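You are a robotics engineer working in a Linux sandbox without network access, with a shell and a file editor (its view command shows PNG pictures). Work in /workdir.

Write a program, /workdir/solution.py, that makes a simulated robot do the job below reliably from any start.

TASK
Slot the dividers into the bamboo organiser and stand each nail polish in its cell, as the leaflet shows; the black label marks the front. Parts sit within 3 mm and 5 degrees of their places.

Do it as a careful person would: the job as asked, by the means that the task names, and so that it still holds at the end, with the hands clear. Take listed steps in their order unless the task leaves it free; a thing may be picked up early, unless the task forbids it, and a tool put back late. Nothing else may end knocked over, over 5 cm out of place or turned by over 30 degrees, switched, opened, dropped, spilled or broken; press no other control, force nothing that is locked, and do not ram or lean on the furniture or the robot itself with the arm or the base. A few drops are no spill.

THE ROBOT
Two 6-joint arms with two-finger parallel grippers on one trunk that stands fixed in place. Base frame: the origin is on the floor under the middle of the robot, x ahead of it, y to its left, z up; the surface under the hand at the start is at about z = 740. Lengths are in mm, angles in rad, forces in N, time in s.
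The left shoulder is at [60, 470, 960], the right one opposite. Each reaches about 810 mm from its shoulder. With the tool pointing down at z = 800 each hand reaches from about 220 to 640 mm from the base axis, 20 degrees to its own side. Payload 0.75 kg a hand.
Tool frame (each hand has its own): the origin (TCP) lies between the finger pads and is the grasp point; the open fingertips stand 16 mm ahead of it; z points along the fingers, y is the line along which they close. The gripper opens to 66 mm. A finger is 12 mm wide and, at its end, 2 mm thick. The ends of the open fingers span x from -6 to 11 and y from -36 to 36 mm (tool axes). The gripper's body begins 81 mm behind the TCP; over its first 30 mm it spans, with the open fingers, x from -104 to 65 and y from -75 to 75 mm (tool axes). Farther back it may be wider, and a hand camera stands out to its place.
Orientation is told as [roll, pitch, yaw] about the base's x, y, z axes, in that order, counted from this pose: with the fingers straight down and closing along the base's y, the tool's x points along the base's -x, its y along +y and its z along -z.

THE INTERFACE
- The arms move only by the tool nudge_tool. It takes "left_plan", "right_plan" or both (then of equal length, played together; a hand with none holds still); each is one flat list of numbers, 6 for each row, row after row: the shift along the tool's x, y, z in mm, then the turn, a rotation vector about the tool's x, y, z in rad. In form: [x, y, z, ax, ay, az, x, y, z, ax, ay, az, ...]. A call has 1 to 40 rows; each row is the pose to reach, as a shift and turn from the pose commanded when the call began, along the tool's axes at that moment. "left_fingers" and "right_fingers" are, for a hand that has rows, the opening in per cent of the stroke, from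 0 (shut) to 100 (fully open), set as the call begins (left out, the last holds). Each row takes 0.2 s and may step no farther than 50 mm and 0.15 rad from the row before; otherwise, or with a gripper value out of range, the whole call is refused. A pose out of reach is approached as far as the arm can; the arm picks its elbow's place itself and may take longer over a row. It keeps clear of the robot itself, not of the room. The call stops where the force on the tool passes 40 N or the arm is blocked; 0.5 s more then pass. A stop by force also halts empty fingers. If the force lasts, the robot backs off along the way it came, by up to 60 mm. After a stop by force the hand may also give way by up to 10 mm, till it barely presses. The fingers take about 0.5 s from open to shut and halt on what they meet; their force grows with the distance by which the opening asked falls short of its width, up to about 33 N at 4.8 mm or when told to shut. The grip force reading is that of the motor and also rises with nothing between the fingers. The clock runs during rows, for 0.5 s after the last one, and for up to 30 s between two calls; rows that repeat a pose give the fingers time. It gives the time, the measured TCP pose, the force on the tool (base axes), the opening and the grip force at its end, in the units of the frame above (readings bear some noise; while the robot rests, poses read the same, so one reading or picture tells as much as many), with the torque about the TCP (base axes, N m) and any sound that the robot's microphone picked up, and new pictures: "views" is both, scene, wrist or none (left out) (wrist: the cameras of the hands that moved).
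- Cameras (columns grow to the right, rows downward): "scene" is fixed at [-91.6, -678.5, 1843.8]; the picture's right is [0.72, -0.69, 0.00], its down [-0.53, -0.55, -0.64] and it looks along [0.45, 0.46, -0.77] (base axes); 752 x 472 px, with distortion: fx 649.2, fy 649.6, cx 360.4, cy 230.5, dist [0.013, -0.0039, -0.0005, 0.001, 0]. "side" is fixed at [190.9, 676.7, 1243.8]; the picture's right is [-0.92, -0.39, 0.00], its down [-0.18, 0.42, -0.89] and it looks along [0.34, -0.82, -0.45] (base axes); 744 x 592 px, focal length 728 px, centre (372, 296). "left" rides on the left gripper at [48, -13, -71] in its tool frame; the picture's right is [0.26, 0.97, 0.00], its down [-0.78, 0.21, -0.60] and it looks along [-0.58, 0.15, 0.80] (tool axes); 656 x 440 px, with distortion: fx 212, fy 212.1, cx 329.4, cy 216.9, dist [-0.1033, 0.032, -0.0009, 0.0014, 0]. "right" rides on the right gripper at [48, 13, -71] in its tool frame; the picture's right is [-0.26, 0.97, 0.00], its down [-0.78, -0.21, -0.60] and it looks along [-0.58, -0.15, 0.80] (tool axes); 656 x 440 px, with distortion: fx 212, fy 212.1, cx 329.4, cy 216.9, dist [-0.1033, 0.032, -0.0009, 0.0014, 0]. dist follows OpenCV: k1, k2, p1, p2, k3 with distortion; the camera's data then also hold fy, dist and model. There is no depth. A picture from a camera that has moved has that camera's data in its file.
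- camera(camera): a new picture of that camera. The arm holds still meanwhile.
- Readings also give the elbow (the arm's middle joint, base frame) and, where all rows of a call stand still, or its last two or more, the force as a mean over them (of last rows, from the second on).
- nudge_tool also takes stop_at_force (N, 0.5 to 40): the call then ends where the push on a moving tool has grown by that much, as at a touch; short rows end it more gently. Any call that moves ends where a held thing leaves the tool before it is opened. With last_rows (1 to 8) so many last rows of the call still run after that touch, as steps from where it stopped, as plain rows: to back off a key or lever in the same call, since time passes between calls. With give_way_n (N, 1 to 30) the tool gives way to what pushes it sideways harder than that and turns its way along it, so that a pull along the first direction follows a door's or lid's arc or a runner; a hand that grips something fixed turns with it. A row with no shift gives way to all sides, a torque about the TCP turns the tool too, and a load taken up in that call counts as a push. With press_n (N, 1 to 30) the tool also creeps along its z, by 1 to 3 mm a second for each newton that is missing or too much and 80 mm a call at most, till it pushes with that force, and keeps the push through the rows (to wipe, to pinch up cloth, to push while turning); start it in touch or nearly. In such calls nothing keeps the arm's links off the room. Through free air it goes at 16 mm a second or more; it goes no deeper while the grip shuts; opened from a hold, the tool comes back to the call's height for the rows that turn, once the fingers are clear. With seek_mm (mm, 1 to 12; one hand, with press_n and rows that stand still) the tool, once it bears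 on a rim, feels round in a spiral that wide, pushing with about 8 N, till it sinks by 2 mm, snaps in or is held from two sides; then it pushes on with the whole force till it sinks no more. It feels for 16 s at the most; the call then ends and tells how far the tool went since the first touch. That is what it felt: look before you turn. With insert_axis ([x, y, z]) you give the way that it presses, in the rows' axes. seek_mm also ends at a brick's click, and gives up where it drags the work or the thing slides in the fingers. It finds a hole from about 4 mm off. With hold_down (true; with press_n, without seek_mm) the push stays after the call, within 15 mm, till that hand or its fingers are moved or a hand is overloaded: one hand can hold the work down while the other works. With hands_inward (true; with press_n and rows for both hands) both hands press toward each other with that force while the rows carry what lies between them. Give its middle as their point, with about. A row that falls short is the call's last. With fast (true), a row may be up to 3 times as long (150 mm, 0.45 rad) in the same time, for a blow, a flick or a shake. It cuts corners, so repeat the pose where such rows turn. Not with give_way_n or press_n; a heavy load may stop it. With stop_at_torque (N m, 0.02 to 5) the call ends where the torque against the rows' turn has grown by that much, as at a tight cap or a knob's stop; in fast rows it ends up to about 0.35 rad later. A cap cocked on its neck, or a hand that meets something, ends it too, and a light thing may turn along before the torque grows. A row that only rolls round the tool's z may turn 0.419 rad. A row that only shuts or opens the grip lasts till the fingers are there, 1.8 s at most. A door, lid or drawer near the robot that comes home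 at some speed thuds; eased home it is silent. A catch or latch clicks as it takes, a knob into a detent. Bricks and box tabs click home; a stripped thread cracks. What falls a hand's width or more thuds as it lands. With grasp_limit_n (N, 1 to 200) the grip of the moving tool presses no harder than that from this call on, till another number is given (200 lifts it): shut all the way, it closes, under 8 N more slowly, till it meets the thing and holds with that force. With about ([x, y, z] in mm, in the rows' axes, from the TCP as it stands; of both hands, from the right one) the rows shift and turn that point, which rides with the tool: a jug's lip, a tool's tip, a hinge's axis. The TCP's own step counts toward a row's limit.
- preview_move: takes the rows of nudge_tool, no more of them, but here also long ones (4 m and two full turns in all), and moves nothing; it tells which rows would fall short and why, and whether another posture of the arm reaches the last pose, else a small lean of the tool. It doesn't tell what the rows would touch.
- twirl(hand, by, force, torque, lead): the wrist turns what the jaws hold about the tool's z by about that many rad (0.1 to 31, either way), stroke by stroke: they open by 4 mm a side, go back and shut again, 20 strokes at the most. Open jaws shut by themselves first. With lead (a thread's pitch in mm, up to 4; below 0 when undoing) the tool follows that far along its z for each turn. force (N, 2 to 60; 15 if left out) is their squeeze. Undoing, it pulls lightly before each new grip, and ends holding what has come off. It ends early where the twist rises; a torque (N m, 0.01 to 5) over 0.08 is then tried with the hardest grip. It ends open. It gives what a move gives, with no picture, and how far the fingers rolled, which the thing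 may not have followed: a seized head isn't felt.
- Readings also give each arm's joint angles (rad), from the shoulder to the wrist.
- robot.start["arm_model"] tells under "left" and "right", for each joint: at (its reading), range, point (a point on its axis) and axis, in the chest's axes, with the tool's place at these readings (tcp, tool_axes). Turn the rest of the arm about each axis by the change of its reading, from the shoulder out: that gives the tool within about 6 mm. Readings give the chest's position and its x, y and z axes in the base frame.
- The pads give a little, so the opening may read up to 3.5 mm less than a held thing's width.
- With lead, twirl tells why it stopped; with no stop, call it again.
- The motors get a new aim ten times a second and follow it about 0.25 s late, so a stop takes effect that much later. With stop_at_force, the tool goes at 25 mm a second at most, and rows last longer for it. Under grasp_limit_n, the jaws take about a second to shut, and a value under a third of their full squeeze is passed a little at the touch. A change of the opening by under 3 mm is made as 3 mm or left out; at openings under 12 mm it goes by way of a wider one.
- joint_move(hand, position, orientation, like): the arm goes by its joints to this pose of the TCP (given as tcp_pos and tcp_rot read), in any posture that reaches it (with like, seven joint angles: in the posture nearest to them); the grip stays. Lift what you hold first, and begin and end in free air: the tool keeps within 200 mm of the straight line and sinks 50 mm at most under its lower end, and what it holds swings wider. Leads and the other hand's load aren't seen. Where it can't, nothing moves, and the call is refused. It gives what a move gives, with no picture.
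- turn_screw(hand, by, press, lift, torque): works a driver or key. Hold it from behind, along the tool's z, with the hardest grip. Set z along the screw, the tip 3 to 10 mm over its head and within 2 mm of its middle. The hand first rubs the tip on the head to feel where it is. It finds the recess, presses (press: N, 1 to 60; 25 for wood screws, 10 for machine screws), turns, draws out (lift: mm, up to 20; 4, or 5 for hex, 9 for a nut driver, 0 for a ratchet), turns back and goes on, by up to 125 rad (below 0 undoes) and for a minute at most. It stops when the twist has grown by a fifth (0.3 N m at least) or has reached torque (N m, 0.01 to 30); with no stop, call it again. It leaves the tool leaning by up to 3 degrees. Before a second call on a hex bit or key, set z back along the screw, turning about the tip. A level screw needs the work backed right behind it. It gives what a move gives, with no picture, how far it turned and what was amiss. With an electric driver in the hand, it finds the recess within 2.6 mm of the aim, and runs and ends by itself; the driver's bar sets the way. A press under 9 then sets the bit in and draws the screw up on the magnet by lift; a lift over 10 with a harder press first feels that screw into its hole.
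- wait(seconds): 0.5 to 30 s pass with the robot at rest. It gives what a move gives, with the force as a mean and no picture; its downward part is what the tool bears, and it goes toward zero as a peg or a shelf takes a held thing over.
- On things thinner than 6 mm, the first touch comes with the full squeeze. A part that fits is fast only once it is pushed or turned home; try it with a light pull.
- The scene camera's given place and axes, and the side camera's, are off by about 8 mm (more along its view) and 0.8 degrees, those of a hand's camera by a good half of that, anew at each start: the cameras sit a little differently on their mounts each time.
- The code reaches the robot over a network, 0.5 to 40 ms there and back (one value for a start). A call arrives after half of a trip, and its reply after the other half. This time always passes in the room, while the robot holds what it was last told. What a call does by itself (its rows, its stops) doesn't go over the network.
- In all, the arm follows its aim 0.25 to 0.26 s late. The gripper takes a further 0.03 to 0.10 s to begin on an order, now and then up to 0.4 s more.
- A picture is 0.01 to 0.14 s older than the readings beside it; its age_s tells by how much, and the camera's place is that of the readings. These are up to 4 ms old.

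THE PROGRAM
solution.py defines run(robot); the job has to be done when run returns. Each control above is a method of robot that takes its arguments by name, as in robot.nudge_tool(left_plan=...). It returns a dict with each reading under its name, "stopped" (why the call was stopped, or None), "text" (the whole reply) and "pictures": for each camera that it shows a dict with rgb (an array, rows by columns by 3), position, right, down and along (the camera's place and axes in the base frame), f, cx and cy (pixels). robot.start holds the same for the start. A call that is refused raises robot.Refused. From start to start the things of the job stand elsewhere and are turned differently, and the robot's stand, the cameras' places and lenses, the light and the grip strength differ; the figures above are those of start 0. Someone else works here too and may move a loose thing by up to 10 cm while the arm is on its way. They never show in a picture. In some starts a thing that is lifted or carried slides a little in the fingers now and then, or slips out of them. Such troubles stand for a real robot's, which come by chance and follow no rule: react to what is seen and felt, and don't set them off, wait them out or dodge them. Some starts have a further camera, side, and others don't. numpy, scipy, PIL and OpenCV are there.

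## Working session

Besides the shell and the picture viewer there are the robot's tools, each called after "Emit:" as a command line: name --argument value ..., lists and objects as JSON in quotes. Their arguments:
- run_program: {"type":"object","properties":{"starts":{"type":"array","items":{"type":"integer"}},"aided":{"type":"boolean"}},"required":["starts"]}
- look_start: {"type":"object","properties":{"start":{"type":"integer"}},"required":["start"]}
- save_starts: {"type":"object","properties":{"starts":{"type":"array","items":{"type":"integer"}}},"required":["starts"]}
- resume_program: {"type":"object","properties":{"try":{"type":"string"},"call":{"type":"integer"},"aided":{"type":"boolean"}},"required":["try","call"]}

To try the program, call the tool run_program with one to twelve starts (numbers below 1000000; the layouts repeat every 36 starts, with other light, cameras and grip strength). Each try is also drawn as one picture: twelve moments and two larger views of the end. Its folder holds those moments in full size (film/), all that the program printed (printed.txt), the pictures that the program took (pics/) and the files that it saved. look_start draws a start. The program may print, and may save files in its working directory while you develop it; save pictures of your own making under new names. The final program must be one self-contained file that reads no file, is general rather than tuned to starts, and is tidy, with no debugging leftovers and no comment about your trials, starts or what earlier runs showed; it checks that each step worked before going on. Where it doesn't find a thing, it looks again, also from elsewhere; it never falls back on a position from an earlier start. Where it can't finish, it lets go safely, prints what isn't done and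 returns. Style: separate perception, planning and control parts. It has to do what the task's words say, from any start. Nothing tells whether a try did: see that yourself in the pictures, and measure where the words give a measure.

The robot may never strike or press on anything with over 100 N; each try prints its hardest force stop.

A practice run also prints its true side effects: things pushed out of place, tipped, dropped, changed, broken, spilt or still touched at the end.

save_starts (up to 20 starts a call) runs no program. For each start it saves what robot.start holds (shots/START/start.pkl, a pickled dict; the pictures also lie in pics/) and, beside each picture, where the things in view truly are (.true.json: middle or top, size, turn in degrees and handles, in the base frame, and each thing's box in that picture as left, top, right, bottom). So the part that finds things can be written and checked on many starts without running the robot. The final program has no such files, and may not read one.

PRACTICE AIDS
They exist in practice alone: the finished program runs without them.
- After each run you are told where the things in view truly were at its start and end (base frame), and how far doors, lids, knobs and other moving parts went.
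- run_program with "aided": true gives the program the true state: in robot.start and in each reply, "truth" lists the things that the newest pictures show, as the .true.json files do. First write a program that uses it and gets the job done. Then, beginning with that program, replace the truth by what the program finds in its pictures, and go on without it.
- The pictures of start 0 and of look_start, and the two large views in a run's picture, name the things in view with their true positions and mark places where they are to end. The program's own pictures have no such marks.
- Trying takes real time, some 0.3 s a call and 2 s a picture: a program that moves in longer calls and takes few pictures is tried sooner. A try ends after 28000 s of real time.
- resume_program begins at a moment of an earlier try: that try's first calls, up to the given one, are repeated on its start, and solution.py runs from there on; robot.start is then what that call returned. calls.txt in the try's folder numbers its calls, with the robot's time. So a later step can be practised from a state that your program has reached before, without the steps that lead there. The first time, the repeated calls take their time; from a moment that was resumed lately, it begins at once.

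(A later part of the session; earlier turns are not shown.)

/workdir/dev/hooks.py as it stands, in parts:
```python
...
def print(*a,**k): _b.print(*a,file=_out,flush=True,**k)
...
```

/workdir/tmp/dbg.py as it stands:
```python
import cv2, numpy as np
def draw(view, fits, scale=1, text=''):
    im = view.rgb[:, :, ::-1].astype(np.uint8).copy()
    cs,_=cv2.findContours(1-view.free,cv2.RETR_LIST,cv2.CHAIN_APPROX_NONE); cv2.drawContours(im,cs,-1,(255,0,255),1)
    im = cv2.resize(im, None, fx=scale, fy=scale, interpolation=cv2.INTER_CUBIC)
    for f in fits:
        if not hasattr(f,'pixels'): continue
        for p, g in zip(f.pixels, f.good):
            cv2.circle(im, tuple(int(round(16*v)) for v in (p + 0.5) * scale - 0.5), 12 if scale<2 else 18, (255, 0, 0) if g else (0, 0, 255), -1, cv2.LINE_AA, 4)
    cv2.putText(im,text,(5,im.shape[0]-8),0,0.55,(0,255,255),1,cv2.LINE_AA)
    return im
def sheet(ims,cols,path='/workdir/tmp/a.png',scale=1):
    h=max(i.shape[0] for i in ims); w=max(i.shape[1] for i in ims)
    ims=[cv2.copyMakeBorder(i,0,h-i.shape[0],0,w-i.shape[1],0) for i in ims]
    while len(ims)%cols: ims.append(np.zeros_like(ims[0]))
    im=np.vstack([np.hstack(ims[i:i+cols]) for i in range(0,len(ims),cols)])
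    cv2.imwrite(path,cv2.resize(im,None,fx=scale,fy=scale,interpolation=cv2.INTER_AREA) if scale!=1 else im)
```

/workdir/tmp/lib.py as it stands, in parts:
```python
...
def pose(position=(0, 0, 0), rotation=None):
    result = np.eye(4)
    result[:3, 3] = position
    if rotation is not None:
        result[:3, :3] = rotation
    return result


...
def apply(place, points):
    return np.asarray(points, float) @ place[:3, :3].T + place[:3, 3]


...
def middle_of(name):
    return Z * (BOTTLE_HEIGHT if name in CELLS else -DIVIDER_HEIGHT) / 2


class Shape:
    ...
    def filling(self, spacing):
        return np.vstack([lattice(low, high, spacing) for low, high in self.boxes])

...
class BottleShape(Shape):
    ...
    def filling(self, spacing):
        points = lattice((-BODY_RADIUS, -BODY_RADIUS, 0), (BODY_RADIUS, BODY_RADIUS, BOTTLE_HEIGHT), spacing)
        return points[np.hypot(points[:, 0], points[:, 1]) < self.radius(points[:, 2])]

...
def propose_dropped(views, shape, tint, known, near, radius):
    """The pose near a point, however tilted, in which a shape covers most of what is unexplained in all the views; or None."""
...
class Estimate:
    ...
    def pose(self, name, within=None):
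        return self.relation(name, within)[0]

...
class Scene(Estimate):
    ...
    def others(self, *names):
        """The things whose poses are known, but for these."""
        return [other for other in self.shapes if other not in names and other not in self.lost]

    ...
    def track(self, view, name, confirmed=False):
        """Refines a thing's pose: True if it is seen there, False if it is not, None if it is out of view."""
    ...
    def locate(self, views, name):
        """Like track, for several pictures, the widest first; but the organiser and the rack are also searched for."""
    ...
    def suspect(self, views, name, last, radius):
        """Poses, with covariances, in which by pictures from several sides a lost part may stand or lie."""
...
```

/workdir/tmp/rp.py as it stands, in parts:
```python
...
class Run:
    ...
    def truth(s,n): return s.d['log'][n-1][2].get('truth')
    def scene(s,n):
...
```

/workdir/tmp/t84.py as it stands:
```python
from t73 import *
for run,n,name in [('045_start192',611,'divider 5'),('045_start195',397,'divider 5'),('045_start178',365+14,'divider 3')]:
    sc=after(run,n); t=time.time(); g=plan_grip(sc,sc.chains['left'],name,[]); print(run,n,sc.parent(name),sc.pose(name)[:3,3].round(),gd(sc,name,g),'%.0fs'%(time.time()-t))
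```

View /workdir/tmp/a.png

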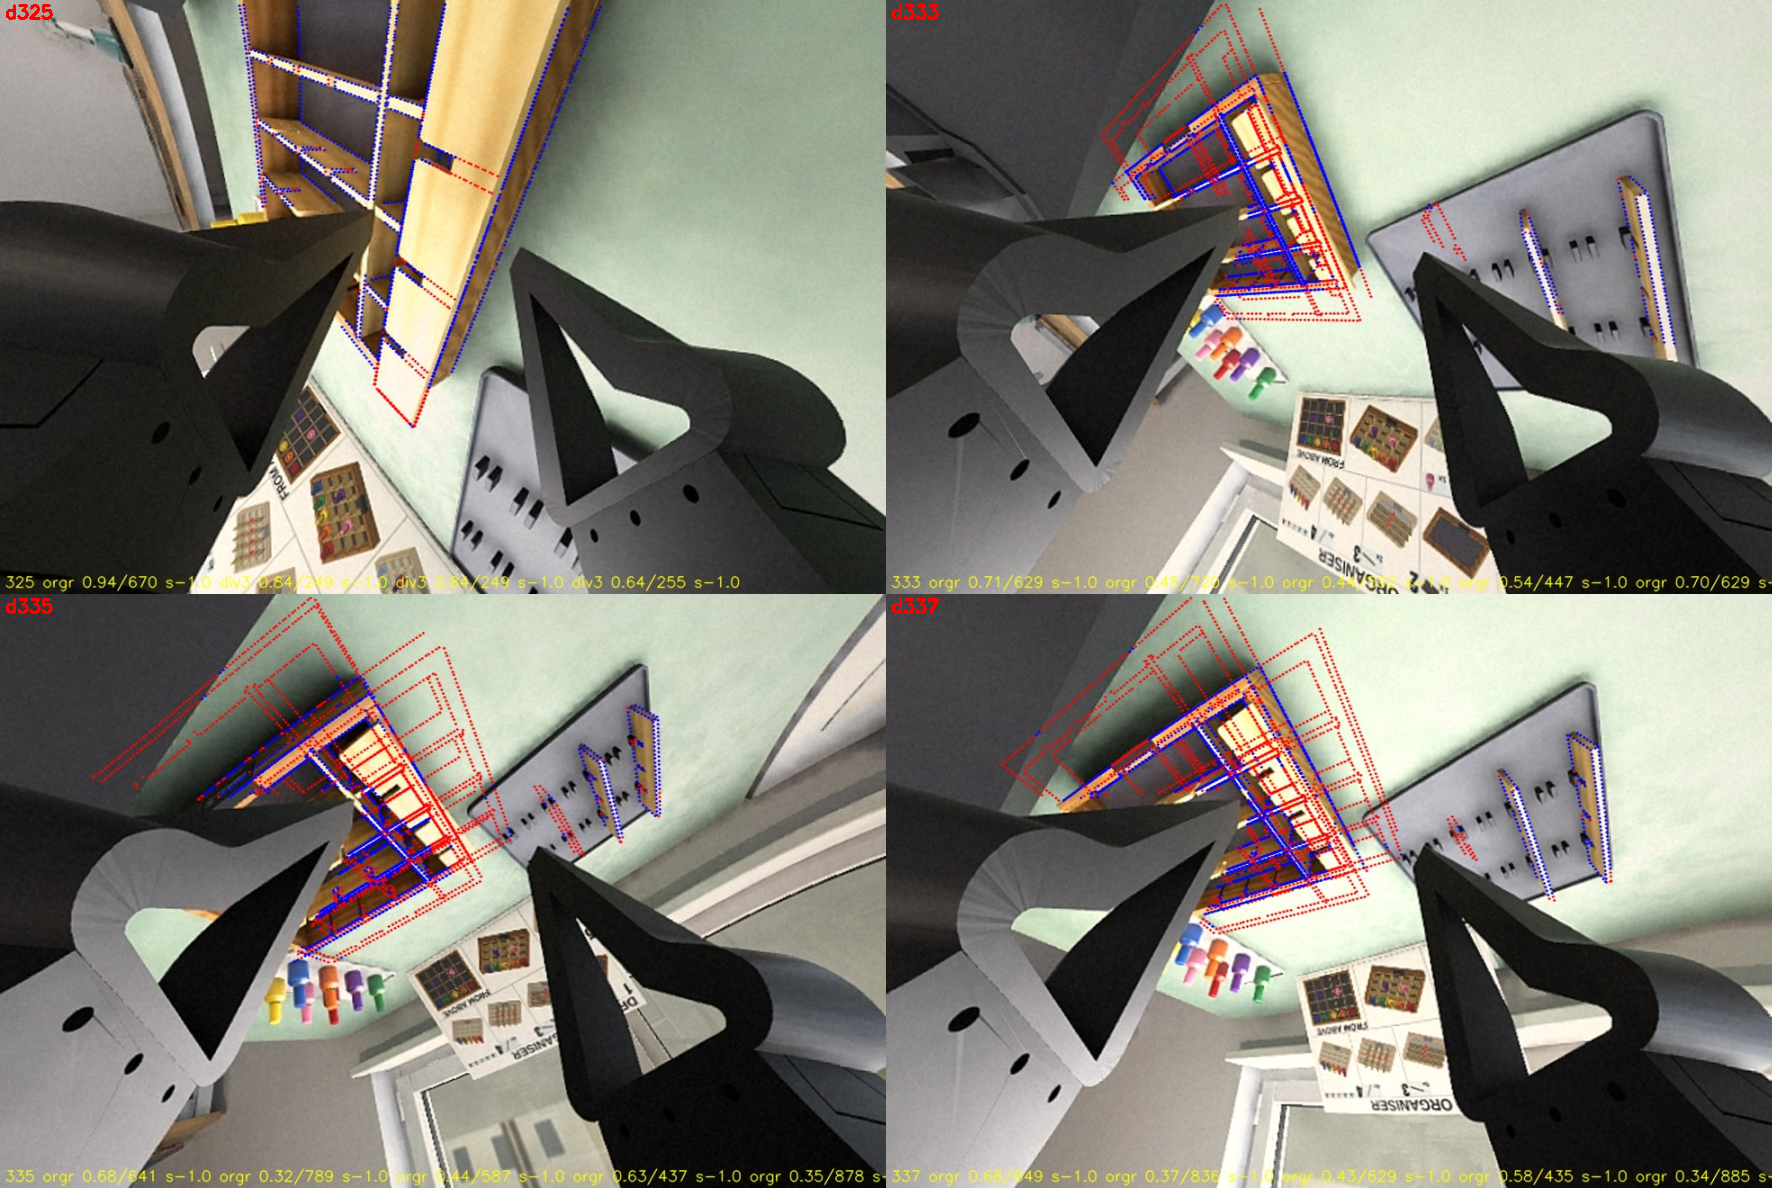

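```bash
cd /workdir && cat src/50_scene.py
```

```text
# --------------------------------------------------------------------------------------------------
# Perception, part 3: what stands where. Things are frames in the estimate that have a shape.
# --------------------------------------------------------------------------------------------------

SIDES, REACH = ("left", "right"), 810.0
JOINT_OFFSETS = np.diag(np.array([0.025, 0.015, 0.015, 0.045, 0.025, 0.05]) ** 2)
WOBBLE = spread(0.7, 0.15)
UPRIGHT = 0.94
WAYS_UP = [turn_about(-Z * DIVIDER_HEIGHT / 2, X, angle) for angle in (0, np.pi)]
GRID_STEPS = {"organiser": (PITCH * X, PITCH * Y), "rack": (LANE * Y, 2 * LANE * Y)}


def level_spread(shift, degrees):
    return spread((shift, shift, 0.2), (0.05, 0.05, degrees))


def pivot_spread(fingers, shift, degrees):
    """The covariance of a held thing that slides between the pads and pivots about them."""
    effect = adjoint(fingers @ pose(PAD_MIDDLE))
    return effect @ spread((shift, 0.1, shift), (0.3, degrees, 0.3)) @ effect.T


def divider_look(name, place):
    shape = DIVIDERS[DIVIDER_KINDS[name]]
    return shape if place[2, 2] > UPRIGHT else fallen_shape(shape, place[2, :3])


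def toppled(last):
    """Poses, with covariances, of a divider that has come down from this pose on the rack's posts and toppled."""
    level = flat_pose(*apply(last, -Z * DIVIDER_HEIGHT / 2)[:2], TABLE + 22, yaw_of(last))
    for angle in np.radians([25, -25, 55, -55, 90, -90, 120, -120]):
        rolled = pose(rotation=turn(X, angle)) @ pose(Z * DIVIDER_HEIGHT / 2)
        effect = adjoint(inverse(rolled))
        yield level @ pose(-np.sign(angle) * 12 * Y) @ rolled, effect @ spread((8, 8, 3), (12, 1.5, 2)) @ effect.T


def told_tool(reply, side):
    rotation = Rotation.from_euler("xyz", reply[f"{side}_tcp_rot"]).as_matrix()
    return pose(reply[f"{side}_tcp_pos"], rotation @ DOWNWARD)


def told_camera(picture):
    axes = np.array([picture["right"], picture["down"], picture["along"]]).T
    return pose(picture["position"], Rotation.from_matrix(axes).as_matrix())


class Scene(Estimate):
    def __init__(self, start):
        super().__init__()
        self.chains, self.casts, self.angles, self.opening, self.shapes, self.lost = {}, {}, {}, {}, {}, set()
        self.put("table", None, pose((0, 0, TABLE)), spread((0, 0, 2), 0.05))
        chest = pose(start["chest position"], np.array(start["chest axes"]).T)
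        for side in SIDES:
            self.chains[side] = Chain(start["arm_model"][side], chest)
            self.put_arm(f"{side} arm", self.chains[side], JOINT_OFFSETS)
            self.put(f"{side} tool", f"{side} arm", np.eye(4), WOBBLE)
            self.put(f"{side} fingers", f"{side} tool", np.eye(4), spread(0.2, 0.15))
            mount = inverse(told_tool(start, side)) @ told_camera(start["pictures"][side])
            self.put(f"{side} camera", f"{side} tool", mount, spread((3.5, 3.5, 6.5), 0.4))
            view = View(start["pictures"][side], f"{side} camera")
            view.mask_fingers(inverse(mount), start[f"{side}_gripper_width"])
            self.casts[side] = view.colour_cast()
        self.read(start)

    def read(self, reply):
        """Takes over the joints' and the grippers' readings."""
        for side in SIDES:
            angles = self.chains[side].refine(np.array(reply[f"{side}_joint angles"])[Chain.JOINTS], reply[f"{side}_tcp_pos"])
            travel = np.abs(angles - self.angles.get(side, angles)).max()
            if travel > 0.002:
                self.fade(f"{side} tool", 0.85 * np.exp(-travel / 0.3), WOBBLE)
            self.angles[side], self.opening[side] = angles, reply[f"{side}_gripper_width"]
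            self.frames[f"{side} arm"].read(angles)

    def view(self, picture, side):
        """A hand camera's picture made ready for fitting; empty fingers in it tell how the camera sits on the hand."""
        view = View(picture, f"{side} camera", self.casts[side])
        if not self.held(side) and self.opening[side] > 15:
            fit = Fit(view, finger_shape(self.opening[side]), *self.predict(f"{side} fingers", view.camera), [])
            if fit.share > 0.75:
                self.learn(f"{side} fingers", view.camera, fit)
        view.mask_fingers(self.pose(f"{side} tool", view.camera), self.opening[side])
        view.place = self.pose(view.camera)
        return view

    # What is where

    def knows(self, name):
        return name in self.frames and bool(self.members(name))

    def parent(self, name):
        return self.frames[name].parent

    def held(self, side):
        return next((name for name in self.shapes if self.parent(name) == f"{side} fingers"), None)

    def is_upright(self, name):
        return self.pose(name)[2, 2] > UPRIGHT

    def others(self, *names):
        """The things whose poses are known, but for these."""
        return [other for other in self.shapes if other not in names and other not in self.lost]

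    def members(self, name):
        """The things whose edges are fitted together under this name."""
        carried = [other for other in SLOTS if other in self.shapes and self.parent(other) == name and self.is_upright(other)]
        return carried + [name] * (name in self.shapes)

    def shape(self, name):
        members = self.members(name)
        if members != [name]:
            return joined([(self.shapes[member], self.pose(member, name)) for member in members])
        return divider_look(name, self.pose(name)) if name in SLOTS else self.shapes[name]

    def obstacles(self, but):
        """Points on all things that stand about, but for one."""
        return np.vstack([apply(self.pose(name), self.shapes[name].surface()) for name in self.others(but)]
                         + [apply(self.pose("rack"), RACK_POSTS)])

    def outline(self, name):
        """The rectangle that a thing covers on the table."""
        if name == "rack":
            return rectangle(self.pose(name), RACK_HALF)
        points = apply(self.pose(name), self.shapes[name].surface())[:, :2]
        return cv2.boxPoints(cv2.minAreaRect(points.astype(np.float32))).astype(float)

    def support(self, name, where):
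        """What carries a thing at this pose along, if it moves."""
        for holder, half in (("organiser", ORGANISER_HALF), ("rack", RACK_HALF)) if name in PARTS else ():
            if holder in self.frames and (np.abs(apply(inverse(self.pose(holder)) @ where, middle_of(name))[:2]) < half).all():
                return holder
        return "table"

    def place(self, name, parent, where, covariance):
        """Puts a thing at a pose in the base frame, to move with the parent from now on."""
        self.put(name, parent, inverse(self.pose(parent)) @ where, covariance)

    def lose(self, name):
        """Gives up a part's pose, but for where it was last."""
        self.place(name, "table", self.pose(name), spread(10, 3))
        self.lost.add(name)

    def pinch(self, side, name, covariance):
        """Hands a part over to shut fingers, which have centred it and, unless they hold its edges, turned it square."""
        local = self.pose(name, f"{side} fingers")
        if name in CELLS:
            pivot, across = Z * CAP_MIDDLE, unit(Y - local[:3, 2] * local[1, 2])
        elif self.opening[side] > DIVIDER_HEIGHT / 2:
            pivot, across, covariance = middle_of(name), Y, covariance + spread((0, 2, 0), (5, 0, 0))
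        else:
            local = nearest_half_turn(local, pose(rotation=DOWNWARD))
            pivot, across = -Z * DIVIDER_HEIGHT, local[:3, 1] * np.sign(local[1, 1])
        local = turn_about(apply(local, pivot), unit(np.cross(across, Y)), np.arccos(min(across[1], 1))) @ local
        self.put(name, f"{side} fingers", shifted(local, -Y * apply(local, pivot)[1]), covariance)

    # What the pictures show

    def fit(self, view, name):
        others = [(self.shapes[other], self.pose(other, view.camera)) for other in self.others(*self.members(name))]
        others += [(hand_shape(self.opening[side]), self.pose(f"{side} tool", view.camera))
                   for side in SIDES if view.camera != f"{side} camera"]
        guess, covariance = self.predict(name, view.camera)
        return Fit(view, self.shape(name), guess, 1.5 * covariance, others)

    def take_in(self, view, name, fit):
        self.learn(name, view.camera, fit)
        view.place = self.pose(view.camera)

    def track(self, view, name, confirmed=False):
        """Refines a thing's pose: True if it is seen there, False if it is not, None if it is out of view."""
        fit = self.fit(view, name)
        if fit.in_view < 15:
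            return None
        fit = self._reconsider(view, name, fit, confirmed)
        if fit.share < 0.55:
            return False
        self.take_in(view, name, fit)
        return True

    def _reconsider(self, view, name, fit, confirmed=False):
        """A fallen divider may lie the other way up, and an unconfirmed grid be one step off. Gives the fit that stands."""
        if name in SLOTS and self.pose(name)[2, 2] < 0.5:
            return self._best_rival(view, name, fit, WAYS_UP, spread(2, 1.5), 0.06)
        if name in GRID_STEPS and 0.55 <= fit.share < 0.8 and not confirmed:
            steps = [pose(way * step) for step in GRID_STEPS[name] for way in (-1, 1)]
            return self._best_rival(view, name, fit, steps, level_spread(12, 4), 0.1)
        return fit

    def _best_rival(self, view, name, fit, changes, covariance, lead):
        """Fits a thing afresh at some changes of its pose, and moves it to one whose share leads by so much."""
        local, best = self.frames[name].local, max(fit.share, 0.64)
        for change in changes:
            before = dict(self.frames), self.covariance.copy()
            self.put(name, self.parent(name), local @ change, covariance)
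            fresh = self.fit(view, name)
            if fresh.share > best + lead and fresh.count > max(fit.count, 60):
                fit = fresh
            else:
                self.frames, self.covariance = before
            best = max(best, fresh.share)
        return fit

    def locate(self, views, name):
        """Like track, for several pictures, the widest first; but the organiser and the rack are also searched for."""
        seen = []
        for view in views:
            seen.append(self.track(view, name, True in seen))
        if True in seen or False not in seen:
            return True in seen or None
        return name not in PARTS and any(self.find(view, name) for view in views)

    def find(self, view, name, suspected=()):
        """Searches a picture for a thing and puts it at the guess that fits best; if none does, all stays as it was."""
        new, before = not self.knows(name), (dict(self.frames), dict(self.shapes), self.covariance.copy())
        if new:
            self._introduce(name)
        best = None
        for where, covariance in [*self._guesses(view, name, new), *suspected]:
            self.place(name, self.support(name, where), where, covariance)
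            fit = self.fit(view, name)
            if fit.share > 0.6 and fit.count >= (15 if name in CELLS else 30 if name in SLOTS else 80):
                best = max(best or (0,), (fit.count * fit.share, where, covariance, fit), key=lambda option: option[0])
        if best is None:
            self.frames, self.shapes, self.covariance = before
            return False
        _, where, covariance, fit = best
        slack = 0 if name in SLOTS else spread((60, 60, 0), (0, 0, 0 if name in CELLS else 20))
        self.place(name, self.support(name, where), where, covariance + slack * (where[2, 2] > 0.999))
        self.take_in(view, name, fit if name in PARTS else self._reconsider(view, name, fit))
        self.lost.discard(name)
        return True

    def _introduce(self, name):
        self.put(name, "table", np.eye(4), np.zeros((6, 6)))
        if name == "rack":
            for divider, kind in DIVIDER_KINDS.items():
                self.put(divider, "rack", RACK_PLACES[divider], spread((0.7, 0.4, 0.2), (0.5, 0.1, 0.2)))
                self.shapes[divider] = DIVIDERS[kind]
        else:
            self.shapes[name] = BottleShape(name) if name in CELLS else ORGANISER

    def _guesses(self, view, name, new):
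        """Poses, with covariances, at which a thing may stand upright: a divider does so in its lane or its slot."""
        if name in SLOTS:
            return [(self.pose("rack") @ RACK_PLACES[name], spread((12, 0.7, 1), (1, 1, 0.5))),
                    (self.pose("organiser") @ SLOTS[name], spread((2, 1.5, 10), (1, 4, 0.7)))]
        if name in CELLS:
            taken = [self.pose(other) for other in self.others(name) if other in CELLS]
            raised = [] if new else propose_bottles(view, name, RIM)
            on_top = [where for where in raised if self.support(name, where) == "organiser"]
            return [(where, spread((10, 10, 2), (0.3, 0.3, 0))) for where in propose_bottles(view, name, TRAY_FLOOR) + on_top
                    if all(distance(where, other, 0) > 28 for other in taken)
                    and np.linalg.norm((where[:3, 3] - self.chains["right"].shoulder)[:2]) < REACH]
        last = self.pose(name)
        return [(nearest_half_turn(where, last), level_spread(14, 5)) for where in propose_wood(view, self.shape(name))
                if new or name == "organiser" or distance(where, last, 0) < 140]

    def _variants(self, name, where):
        """Poses, with covariances, that a rough pose of a part may stand for: also quite upright or quite flat."""
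        if where is None:
            return []
        middle = apply(where, middle_of(name))
        if name in CELLS:
            upright = pose(middle - middle_of(name)), spread((5, 5, 3), (0.3, 0.3, 0))
            return [upright] * int(where[2, 2] > 0.9) + [(where, spread(4, (7, 7, 0)))]
        variants = [(where, spread((7, 3, 3), (9, 1.5, 1.5)))]
        height = TABLE + DIVIDER_THICKNESS / 2 + RIM * (self.support(name, where) == "organiser")
        if abs(where[2, 1]) > 0.8 and abs(middle[2] - height) < 15:
            flat = pose((*middle[:2], height), turn(Z, yaw_of(where)) @ turn(X, np.pi / 2)) @ pose(-middle_of(name))
            variants.append((flat, spread((8, 1, 6), (1, 2.5, 0.5))))
        return [(place @ way_up, covariance) for place, covariance in variants for way_up in WAYS_UP]

    def _agreement(self, views, name, where, covariance):
        """Refines a guess at a divider by several pictures: the edge points that then fit, their share, and the pose."""
        trial, fits = Estimate(), {}
        trial.put(name, None, where, covariance)
        for view in views:
            trial.put(view, None, view.place, WOBBLE)
        for view in views * 2:
            others = [(self.shapes[other], inverse(view.place) @ self.pose(other)) for other in self.others(name)]
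            fits[view] = Fit(view, divider_look(name, trial.pose(name)), *trial.predict(name, view), others)
            if fits[view].share > 0.55:
                trial.learn(name, view, fits[view])
        count = sum(fit.count for fit in fits.values())
        return count, count / (1 + sum(fit.in_view for fit in fits.values())), trial.pose(name)

    def suspect(self, views, name, last, radius):
        """Poses, with covariances, in which by pictures from several sides a lost part may stand or lie."""
        shape, tint = self.shapes[name], name if name in CELLS else "bamboo"
        known = np.vstack([apply(self.pose(other), self.shapes[other].filling(3.0)) for other in self.others(name)])
        guesses = self._variants(name, propose_dropped(views, shape, tint, known, apply(last, middle_of(name)), radius))
        if name in CELLS:
            return guesses
        solid, best = cKDTree(known), (80, None)
        for guess in [*guesses, *toppled(last)]:
            count, share, where = self._agreement(views, name, *guess)
            if share > 0.65 and (solid.query(apply(where, shape.filling(5.0)))[0] < 2.5).mean() < 0.2:
                best = max(best, (count * share ** 2, where), key=lambda option: option[0])
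        return guesses if best[1] is None else [(best[1], spread((2, 1.5, 1.5), (3, 0.7, 0.7)))]

    def label_side(self, view):
        """1 if by this picture the label is on the organiser's front wall, -1 if on its back wall; 0 if it cannot tell."""
        place = self.pose("organiser", view.camera)
        eye = inverse(place)[:3, 3]
        side = -int(np.sign(eye[0]))
        wall = -side * ORGANISER_HALF[0] * X
        pixels = view.project(apply(place, [[wall + (0, way * y, z) for way in (-1, 1) for y in stretch for z in (24, 30, 36)]
                                            for stretch in ((4, 11, 18), (48, 56, 64))]))
        if -side * unit(eye - wall)[0] < 0.2 or not view.is_free(pixels).all():
            return 0
        middle, beside = np.median(view.sample(pixels) @ (1, 0, -1), axis=1)
        return 0 if beside < 10 else side if middle < 0.5 * beside else -side
```

```bash
cd /workdir && cat src/30_vision.py; cat tmp/rp.py
```

```text
# --------------------------------------------------------------------------------------------------
# Perception, part 1: finding shapes in one picture and fitting them to its edges.
# --------------------------------------------------------------------------------------------------

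class View:
    """A picture with its lens, and the part of it that the fingers leave free."""

    def __init__(self, picture, camera, cast=(1, 1, 1)):
        self.camera, self.place = camera, None
        self.rgb = np.minimum(picture["rgb"] * (max(cast) / np.array(cast)), 255).astype(np.float32)
        self.focal = np.array([picture["f"], picture.get("fy", picture["f"])])
        self.centre = np.array([picture["cx"], picture["cy"]])
        self.distortion = np.array(picture.get("dist", np.zeros(5)), float)
        self.free = np.zeros(self.rgb.shape[:2], np.uint8)
        self.free[3:-3, 3:-3] = 1

    def project(self, points):
        depth = np.maximum(points[..., 2], 1e-3)
        x, y = np.clip(points[..., 0] / depth, -20, 20), np.clip(points[..., 1] / depth, -20, 20)
        k1, k2, p1, p2, k3 = self.distortion
        r2 = x * x + y * y
        near = np.minimum(r2, 6.0)
        gain = 1 + near * (k1 + near * (k2 + near * k3))
        return np.stack([x * gain + 2 * p1 * x * y + p2 * (r2 + 2 * x * x),
                         y * gain + p1 * (r2 + 2 * y * y) + 2 * p2 * x * y], -1) * self.focal + self.centre

    def pixels_of(self, points):
        """Where points of the base frame show."""
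        return self.project(apply(inverse(self.place), points))

    def sample(self, pixels, image=None):
        pixels = pixels.astype(np.float32)
        return cv2.remap(self.rgb if image is None else image, pixels[..., 0], pixels[..., 1], cv2.INTER_LINEAR,
                         borderMode=cv2.BORDER_REPLICATE)

    def is_free(self, pixels):
        height, width = self.free.shape
        return self.free[np.clip(np.round(pixels[..., 1]), 0, height - 1).astype(int),
                         np.clip(np.round(pixels[..., 0]), 0, width - 1).astype(int)] > 0

    def mask_fingers(self, tool, opening, margin=6):
        mask = np.zeros_like(self.free)
        mix = np.linspace(0, 1, 7)[:, None, None, None]
        for side, hull in itertools.product((-1, 1), FINGER_HULLS):
            corners = apply(tool, (hull + Y * opening / 2) * (1, side, 1))
            points = (corners[:, None] * mix + corners[None] * (1 - mix)).reshape(-1, 3)
            pixels = np.clip(self.project(points[points[:, 2] > 3]), -3000, 3000)
            cv2.fillConvexPoly(mask, cv2.convexHull(pixels.astype(np.int32)), 1)
        self.free[cv2.dilate(mask, np.ones((2 * margin + 1,) * 2, np.uint8)) > 0] = 0

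    def colour_cast(self):
        """The colour in which the camera shows the grey fingers."""
        fingers = self.rgb[cv2.erode(1 - self.free, np.ones((25, 25), np.uint8)) > 0]
        logs = np.log(np.vstack([fingers[fingers.min(1) > 20], np.ones(3)]))
        return np.exp(np.median(logs - logs.mean(1, keepdims=True), axis=0))


def likeness(rgb, tint):
    """How well the colours of an image match a named tint, from 0 to 1."""
    hues, saturations, values = np.moveaxis(cv2.cvtColor(rgb.astype(np.float32) / 255, cv2.COLOR_RGB2HSV), -1, 0)

    def match(hue, tolerance, least):
        off = np.degrees(wrap(np.radians(hues - hue))) / tolerance
        return np.exp(-off ** 4) * np.clip((saturations - least) / 0.12 + 0.8, 0, 1)

    plain = match(*TINTS[tint]) * np.clip(values / 0.06 - 1.5, 0, 1)
    return np.maximum(plain, match(*GLARING_TINTS[tint]) * (values > 0.96) if tint in GLARING_TINTS else 0).astype(np.float32)


def glare(rgb):
    """How far the colours of an image are washed out to white, from 0 to 1."""
    return np.clip((rgb.min(-1) - 228) / 16, 0, 1)


class EdgeScan:
    """The visible edge points of a shape at a pose, and what the picture shows across each of them."""

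    STEP = 0.5

    def __init__(self, view, shape, place, others, reach, spacing=3.0):
        eye = inverse(place)[:3, 3]
        rows, tangent = self._visible(view, shape, place, others, spacing)
        self.count = len(rows)
        if not self.count:
            return
        points = apply(place, rows[:, :3])
        self.pixels = view.project(points)
        normal = tangent[:, ::-1] * (1, -1)
        inward = view.project(apply(place, rows[:, :3] - 0.2 * rows[:, 9:12])) - self.pixels
        normal *= np.where((normal * inward).sum(1) < 0, -1, 1)[:, None]
        slope = np.stack([((view.project(points + 0.01 * a) - self.pixels) * normal).sum(1) * 100 for a in (X, Y, Z)], 1)
        self.jacobian = np.hstack([slope, np.cross(points, slope)])
        steps = int(reach / self.STEP) + 1
        self.offsets = np.arange(-steps, steps + 1) * self.STEP
        line = self.pixels[:, None] + normal[:, None] * (np.arange(-steps - 2, steps + 3) * self.STEP)[None, :, None]
        colour = sum(view.sample(line + tangent[:, None] * along) for along in (-1.2, 0, 1.2)) / 3
        if isinstance(shape, BottleShape):
            contrast = self._paint_contrast(colour, shape.colour)
        else:
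            contrast = self._wood_contrast(colour, rows[:, 12:], (unit(eye - rows[:, :3]) * rows[:, 9:12]).sum(1) > 0.05)
        usable = view.is_free(line[:, 2:-2])
        self.glare = glare(colour) * (rows[:, 12:] == PAINT)
        self.response = np.where(usable, contrast ** 2 / (contrast ** 2 + 0.15 ** 2), 0.3)
        change = colour[:, 3:-1] - colour[:, 1:-3] + 0.5 * (colour[:, 4:] - colour[:, :-4])
        self.sharpness = np.linalg.norm(change, axis=2) * (contrast > 0.05) * usable

    @staticmethod
    def _visible(view, shape, place, others, spacing):
        eye = inverse(place)[:3, 3]
        rows = shape.edges(eye)
        points = apply(place, rows[:, :3])
        pixels = view.project(points)
        keep = (points[:, 2] > 8) & view.is_free(pixels)
        rows, pixels = rows[keep], pixels[keep]
        tangent = view.project(apply(place, rows[:, :3] + 0.2 * rows[:, 3:6])) - pixels
        keep = np.diff(np.cumsum(np.linalg.norm(tangent, axis=1) * 5 / spacing).astype(int), prepend=-1) > 0
        rows, tangent = rows[keep], unit(tangent[keep])
        lifted = rows[:, :3] + 0.3 * rows[:, 6:9] + 0.3 * rows[:, 9:12] * (rows[:, 12:] != BORDER)
        keep = ~shape.hides(eye, lifted)
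        for other, other_place in others:
            relative = inverse(other_place) @ place
            keep[keep] = ~other.hides(apply(relative, eye), apply(relative, lifted[keep]))
        return rows[keep], tangent[keep]

    @staticmethod
    def _wood_contrast(colour, kind, wood_beyond):
        """Top faces are lighter than what adjoins them, wood is warmer than all else, fingers are darker."""
        light = np.log(colour[..., :2].mean(2) + 20)
        warmth = np.log((colour[..., 0] + 20) / (colour[..., 2] + 20))
        lighter, warmer = light[:, 4:] - light[:, :-4], warmth[:, 4:] - warmth[:, :-4]
        lighter = (np.maximum(lighter * ((kind == TOP) * 1.0 - (kind == DARK)), 0)
                   + np.abs(lighter) * (0.5 * (kind == OUTLINE) + (kind == CUT)))
        warmer = np.maximum(warmer, 0) * np.where((kind == TOP) & wood_beyond[:, None] | (kind == DARK), 0, 1.3)
        return np.hypot(lighter, warmer)

    @staticmethod
    def _paint_contrast(colour, tint):
        """Any change of colour counts, the more so where it leads inward to the bottle's own hue or is cut short by glare."""
        logs = np.log(colour + 20) + 0.25 * np.clip((colour - 215) / 40, 0, 1) ** 2
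        step = logs[:, 4:] - logs[:, :-4]
        hue = np.cos(np.radians(TINTS[tint][0] - np.array([0, 120, 240]))) * np.sqrt(2 / 3)
        return 0.7 * np.linalg.norm(step - 0.5 * step.mean(2, keepdims=True), axis=2) + 1.6 * np.maximum(step @ hue, 0)

    def peaks(self):
        """The offset of the best edge on each line, less what glare eats of a bottle, and its strength."""
        s = self.sharpness
        is_peak = (s[:, 1:-1] >= s[:, :-2]) & (s[:, 1:-1] > s[:, 2:]) & (s[:, :-2] > 0) & (s[:, 2:] > 0)
        nearness = np.exp(-0.5 * (self.offsets[1:-1] / self.offsets[-1] * 1.5) ** 2)
        merit = is_peak * self.response[:, 1:-1] * s[:, 1:-1] ** 0.5 * nearness
        row, best = np.arange(self.count), merit.argmax(1) + 1
        before, at, after = s[row, best - 1], s[row, best], s[row, best + 1]
        found = merit[row, best - 1] > 0
        fine = np.where(found, 0.5 * (before - after) / np.minimum(before - 2 * at + after, -1e-6), 0)
        eaten = 0.55 * self.glare[row, np.maximum(best - 2, 0)]
        return self.offsets[best] + fine * self.STEP - eaten, self.response[row, best] * found


class Fit:
    """A shape's pose in a picture. Its edges ask for a twist from there with matrix @ twist = target."""

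    def __init__(self, view, shape, guess, covariance, others):
        self.view, self.shape, self.others = view, shape, others
        self.pose, self.share, self.count, self.in_view = guess, 0.0, 0, 0
        scale = np.r_[1, 1, 1, 150, 150, 150]
        values, vectors = np.linalg.eigh(covariance * np.outer(scale, scale))
        basis = vectors * np.sqrt(np.maximum(values, 1e-6)) / scale[:, None]
        random = np.random.default_rng(0)
        for part in (1.0, 0.4, 0.15):
            if not self._search(basis * part, random):
                break
        self._refine(basis, np.linalg.solve(basis, pose_twist(self.pose @ inverse(guess))))

    def _search(self, basis, random):
        """Moves to the pose within the prior whose edges respond best; tells whether the prior was wide."""
        probe = EdgeScan(self.view, self.shape, self.pose, self.others, 1, 6.0)
        if probe.count < 4:
            return False
        reach = float(np.clip(2.5 * np.percentile(np.linalg.norm(probe.jacobian @ basis, axis=1), 80), 3, 70))
        scan = EdgeScan(self.view, self.shape, self.pose, self.others, reach, 5.0 if probe.count > 40 else 2.5)
        if scan.count < 4:
            return False
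        effect = scan.jacobian @ basis
        middle, rows = len(scan.offsets) // 2, np.arange(scan.count)
        curvature, axes = np.linalg.eigh(effect.T @ effect / scan.count)
        cloud, blur = random.standard_normal((1500, 6)), reach / 7
        while True:
            smooth = cv2.dilate(scan.response.astype(np.float32), np.ones((1, 2 * int(blur) + 1), np.uint8))
            smooth = cv2.GaussianBlur(smooth, (0, 1), max(blur / scan.STEP * 0.7, 0.5))
            smooth[:, [0, -1]] = 0.1
            for _ in range(2):
                columns = np.clip(np.rint(cloud @ effect.T / scan.STEP).astype(int) + middle, 0, 2 * middle)
                best = cloud[np.argsort(0.003 * (cloud ** 2).sum(1) - smooth[rows, columns].mean(1))[:60]]
                scatter = axes / np.sqrt(np.maximum(curvature, 0) / (0.5 * blur) ** 2 + 6)
                cloud = np.vstack([best, np.repeat(best, 9, 0) + random.standard_normal((540, 6)) @ scatter.T])
            if blur < 1:
                self.pose = twist_pose(basis @ best[0]) @ self.pose
                return reach > 8
            blur *= 0.65

    def _refine(self, basis, moved):
        for reach, tolerance in ((4, 2.0), (3, 1.2), (2, 0.8), (2, 0.6)):
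            scan = EdgeScan(self.view, self.shape, self.pose, self.others, reach)
            if scan.count < 8:
                return
            offset, strength = scan.peaks()
            effect, step = scan.jacobian @ basis, np.zeros(6)
            for _ in range(4):
                weight = strength / (1 + ((offset - effect @ step) / tolerance) ** 2) ** 2
                step = np.linalg.solve(effect.T @ (effect * weight[:, None]) + np.eye(6), effect.T @ (weight * offset) - moved)
            moved = moved + step
            self.pose = twist_pose(basis @ step) @ self.pose
        residual = offset - effect @ step
        self.pixels, self.good = scan.pixels, (strength > 0.3) & (np.abs(residual) < 1.0)
        self.in_view, self.count = scan.count, int(self.good.sum())
        washed_out = scan.glare[:, 4:-4].min(1)
        self.share = float(self.count / np.where(self.good, 1, 1 - 0.75 * washed_out).sum())
        if isinstance(self.shape, BottleShape):
            self.share *= min(1.0, self._fill() / 0.3)
        orthogonal, self.matrix = np.linalg.qr(scan.jacobian * np.sqrt(weight)[:, None])
        self.target = orthogonal.T @ (residual * np.sqrt(weight))

    def _fill(self):
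        """How much of what lies just inside a bottle's outline has its colour; glare counts little."""
        axis = self.view.project(apply(self.pose, np.outer([20, 30, 50, 60, 70], Z)))
        nearest = axis[np.linalg.norm(self.pixels[:, None] - axis, axis=2).argmin(1)]
        inside = self.view.sample(np.stack([self.pixels + (nearest - self.pixels) * part for part in (0.25, 0.5)]))
        return likeness(inside, self.shape.colour).sum() / (1 - 0.75 * glare(inside)).sum()


def table_grid(height, cell):
    x, y = np.meshgrid(np.arange(150, 860, cell), np.arange(-720, 720, cell), indexing="ij")
    return np.stack([x, y, np.full(x.shape, height)], -1).astype(float)


def propose_wood(view, shape, count=6, cell=5.0):
    """Poses on the table where the picture's bamboo-coloured patches resemble the shape, best first."""
    grid = table_grid(TABLE + shape.boxes[..., 2].mean() + 8, cell)
    pixels = view.pixels_of(grid)
    wood = np.where(view.is_free(pixels), view.sample(pixels, likeness(view.rgb, "bamboo")), 0.35).astype(np.float32)
    offsets = np.stack(np.meshgrid(*[np.arange(-44, 45) * cell] * 2, indexing="ij"), -1)
    yaws, scores = np.radians(np.arange(-90, 90, 7.5)), []
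    for yaw in yaws:
        local = (offsets @ turn(Z, yaw)[:2, :2])[:, :, None]
        outside = np.maximum(np.maximum(shape.boxes[:, 0, :2] - local, local - shape.boxes[:, 1, :2]), 0)
        distance = np.linalg.norm(outside, axis=-1).min(-1)
        on, off = distance < 7, (distance > 28) & (distance < 60)
        scores.append(cv2.filter2D(wood, -1, (on / on.sum() - off / off.sum()).astype(np.float32)))
    scores, found = np.array(scores), []
    for _ in range(count):
        k, i, j = np.unravel_index(scores.argmax(), scores.shape)
        if scores[k, i, j] < 0.15:
            break
        found.append(flat_pose(*grid[i, j, :2], TABLE, yaws[k]))
        scores[np.arange(k - 2, k + 3) % len(yaws), max(i - 4, 0):i + 5, max(j - 4, 0):j + 5] = -1
    return found


def propose_bottles(view, colour, height, count=3, cell=4.0):
    """Poses of a bottle, standing so high, whose outline this colour fills; and some behind them, as glare may hide its cap."""
    feet = table_grid(TABLE + height, cell)
    toward = unit(view.place[:3, 3] - feet)
    across = unit(np.cross(Z, toward))
    upward = np.cross(toward, across)
    top, foot = Z * BOTTLE_HEIGHT + upward * CAP_RADIUS * toward[..., 2:], -upward * BODY_RADIUS * toward[..., 2:]
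    inside = [Z * z + across * s for z, s in ((32, -12), (32, 12), (24, 0), (42, 0), (56, 0), (68, 0))]
    inside += [top - upward * 3, top - upward * 7]
    outside = [Z * z + across * s for z, s in ((20, -25), (20, 25), (50, -22), (50, 22), (72, -17), (72, 17))]
    outside += [top + upward * 10, foot - upward * 4, foot - upward * 10]
    tinted = likeness(view.rgb, colour) * view.free
    filled, spilt = (np.mean([view.sample(view.pixels_of(feet + offset), image) for offset in offsets], axis=0)
                     for offsets, image in ((inside, np.maximum(tinted, 0.25 * glare(view.rgb))), (outside, tinted)))
    scores, found = cv2.GaussianBlur(filled - spilt, (0, 0), 0.8), []
    for _ in range(count):
        i, j = np.unravel_index(scores.argmax(), scores.shape)
        if scores[i, j] < 0.35:
            break
        found += [pose(feet[i, j] + np.cross(Z, across[i, j]) * behind) for behind in (0, 10, 20)]
        scores[max(i - 5, 0):i + 6, max(j - 5, 0):j + 6] = -1
    return found


def unexplained(view, tint, known):
    """An image that is 1 where the tint shows, -1 where it does not, and 0 on the fingers and on these known points."""
    pixels = view.pixels_of(known)
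    covered = np.zeros_like(view.free)
    covered[tuple(np.rint(pixels[view.is_free(pixels)]).astype(int).T[::-1])] = 1
    return (2 * likeness(view.rgb, tint) - 1) * view.free * (1 - cv2.dilate(covered, np.ones((7, 7), np.uint8)))


def propose_dropped(views, shape, tint, known, near, radius):
    """The pose near a point, however tilted, in which a shape covers most of what is unexplained in all the views; or None."""
    images, solid, random = [unexplained(view, tint, known) for view in views], cKDTree(known), np.random.default_rng(0)

    def evidence(points, blur):
        return np.array([view.sample(view.pixels_of(points), cv2.GaussianBlur(image, (0, 0), blur))
                         for view, image in zip(views, images)])

    def remoteness(places):
        return np.minimum(np.linalg.norm((places - near)[..., :2], axis=-1) / radius, 0.7) ** 2

    points = shape.filling(5.0)
    lying = pose(points.mean(0), turn(Y, -np.pi / 2 * isinstance(shape, BottleShape)))
    points = apply(inverse(lying), random.permutation(points)[:90])
    extent = np.ptp(points, axis=0) + 5
    grid = np.vstack([table_grid(TABLE + height, 6.0) for height in range(4, 70, 8)])
    scores = evidence(grid, 2.0).mean(0) - remoteness(grid)
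    places = random.choice(grid[scores >= scores.max() - 0.25], 6000)
    angles = random.uniform(-np.pi, np.pi, places.shape) * (1, 0.08, 1)
    on_end = random.random(len(places)) < 0.2
    turns = Rotation.from_euler("xyz", angles - np.outer(on_end, Y) * np.pi / 2)
    for size in np.geomspace(12, 0.8, 12):
        cloud = points @ turns.as_matrix().transpose(0, 2, 1) + places[:, None]
        areas = [np.abs(turns.inv().apply(unit(view.place[:3, 3] - places))) @ (extent.min() / extent) for view in views]
        in_things = np.isfinite(solid.query(cloud, distance_upper_bound=2.5)[0])
        sunk = np.maximum(TABLE + 1 - cloud[..., 2].min(1), 0) / 50 + 2 * in_things.mean(1)
        merits = (evidence(cloud, max(size / 3, 1)).mean(2) * np.minimum(areas, 1)).mean(0) - sunk - remoteness(places)
        best = np.repeat(np.argsort(-merits)[:100], 15)
        noise = random.standard_normal((len(best), 6)) * size * (np.arange(len(best)) % 15 > 0)[:, None]
        places = places[best] + turns[best].apply(noise[:, :3] * (extent[0] / 160, 0.6, 0.6))
        turns = turns[best] * Rotation.from_rotvec(noise[:, 3:] / (25, extent[0] / 2, extent[0] / 2))
    return pose(places[0], turns[0].as_matrix()) @ inverse(lying) if merits.max() > 0 else None
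# replay helper: restores the scene at a look of a run
import sys, pickle, json, glob, copy
sys.path.insert(0,'/workdir/tmp')
from lib import *
import lib
from dbg import *
np.set_printoptions(precision=2,suppress=True,linewidth=200)
class Run:
    def __init__(s,name):
        s.dir=sorted(glob.glob('/workdir/runs/%s*'%name))[0]; s.d=pickle.load(open(s.dir+'/log.pkl','rb'))
        s.looks={l[0]:l for l in s.d['looks']}; s.order=[l[0] for l in s.d['looks']]
        s.files=sorted((f for f in glob.glob(s.dir+'/pics/*.png') if not f.split('/')[-1].startswith('000')),key=lambda f:int(f.split('/')[-1].split('_')[0]))
    def pic(s,f):
        p=json.load(open(f[:-4]+'.json')); p['rgb']=cv2.imread(f)[:,:,::-1].copy(); return p
    def start(s):
        st=dict(s.d['start']); st['pictures']={f.split('_')[-1][:-4]:s.pic(f) for f in sorted(glob.glob(s.dir+'/pics/000_*.png'))}; return st
    def picture(s,n): return s.pic(s.files[s.order.index(n)])
    def truth(s,n): return s.d['log'][n-1][2].get('truth')
    def scene(s,n):
        sc=Scene(s.start()); _,cam,frames,cov,angles,opening,shapes=s.looks[n][:7]
        sc.frames={}
        for k,(v,t) in frames.items():
            f=object.__new__(getattr(lib,t)); f.__dict__.update(v)
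            if t=='ArmFrame': f.chain=sc.chains[k.split()[0]]
            sc.frames[k]=f
        sc.covariance=cov.astype(float); sc.angles=dict(angles); sc.opening=dict(opening)
        sc.shapes={k:(ORGANISER if k=='organiser' else BottleShape(k) if k in CELLS else DIVIDERS[DIVIDER_KINDS[k]]) for k in shapes}
        sc.lost=set(s.looks[n][7]) if len(s.looks[n])>7 else set()
        return sc,sc.view(s.picture(n),cam)
```

```bash
cd /workdir/tmp && cat > t85.py <<'E'
from rp import *
R=Run('046_start192')
def trial(ns,name='divider 3'):
    views=[]
    for n in ns:
        sc,v=R.scene(n); sc.locate([v],'organiser'); sc.track(v,'rack'); views.append(v)
    T=[t for t in R.truth(ns[-1]) if 'short' in t['name'] and t['tilt']>30]
    print(ns,[(t['centre'],t['yaw'],t['tilt']) for t in T],'last',apply(sc.pose(name),middle_of(name)).round())
    last=sc.pose(name); shape=sc.shapes[name]
    known = np.vstack([apply(sc.pose(other), sc.shapes[other].filling(3.0)) for other in sc.others(name)])
    for radius in (300,):
        g=propose_dropped(views,shape,'bamboo',known,apply(last,middle_of(name)),radius)
        print('  prop',None if g is None else (apply(g,middle_of(name)).round(),g[:3,2].round(2)))
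        r=sc.suspect(views,name,last,radius); print('  susp',len(r),apply(r[0][0],middle_of(name)).round() if r else None)
for ns in ([333,335,337],[457,459,461]): 
    try: trial(ns)
    except Exception as e: print(repr(e))
print([n for n in R.order if 365<n<470])
E
python t85.py
```

```text
[333, 335, 337] [([360.0, 102.0, 788.0], 175.0, 90)] last [367. 112. 790.]
  prop (array([786., -53., 805.]), array([-0.31, -0.27, -0.91]))
  susp 2 [786. -53. 805.]
[457, 459, 461] [([356.0, 71.0, 788.0], 174.0, 90)] last [365. 101. 789.]
  prop (array([349.,  86., 791.]), array([ 0.07,  0.99, -0.13]))
  susp 1 [361.  70. 790.]
[367, 369, 371, 373, 375, 377, 379, 381, 383, 385, 387, 389, 391, 393, 395, 397, 399, 401, 403, 405, 407, 409, 411, 413, 415, 417, 419, 421, 423, 425, 427, 429, 431, 433, 435, 437, 439, 441, 443, 445, 447, 449, 457, 459, 461, 463, 465, 467, 469]
```

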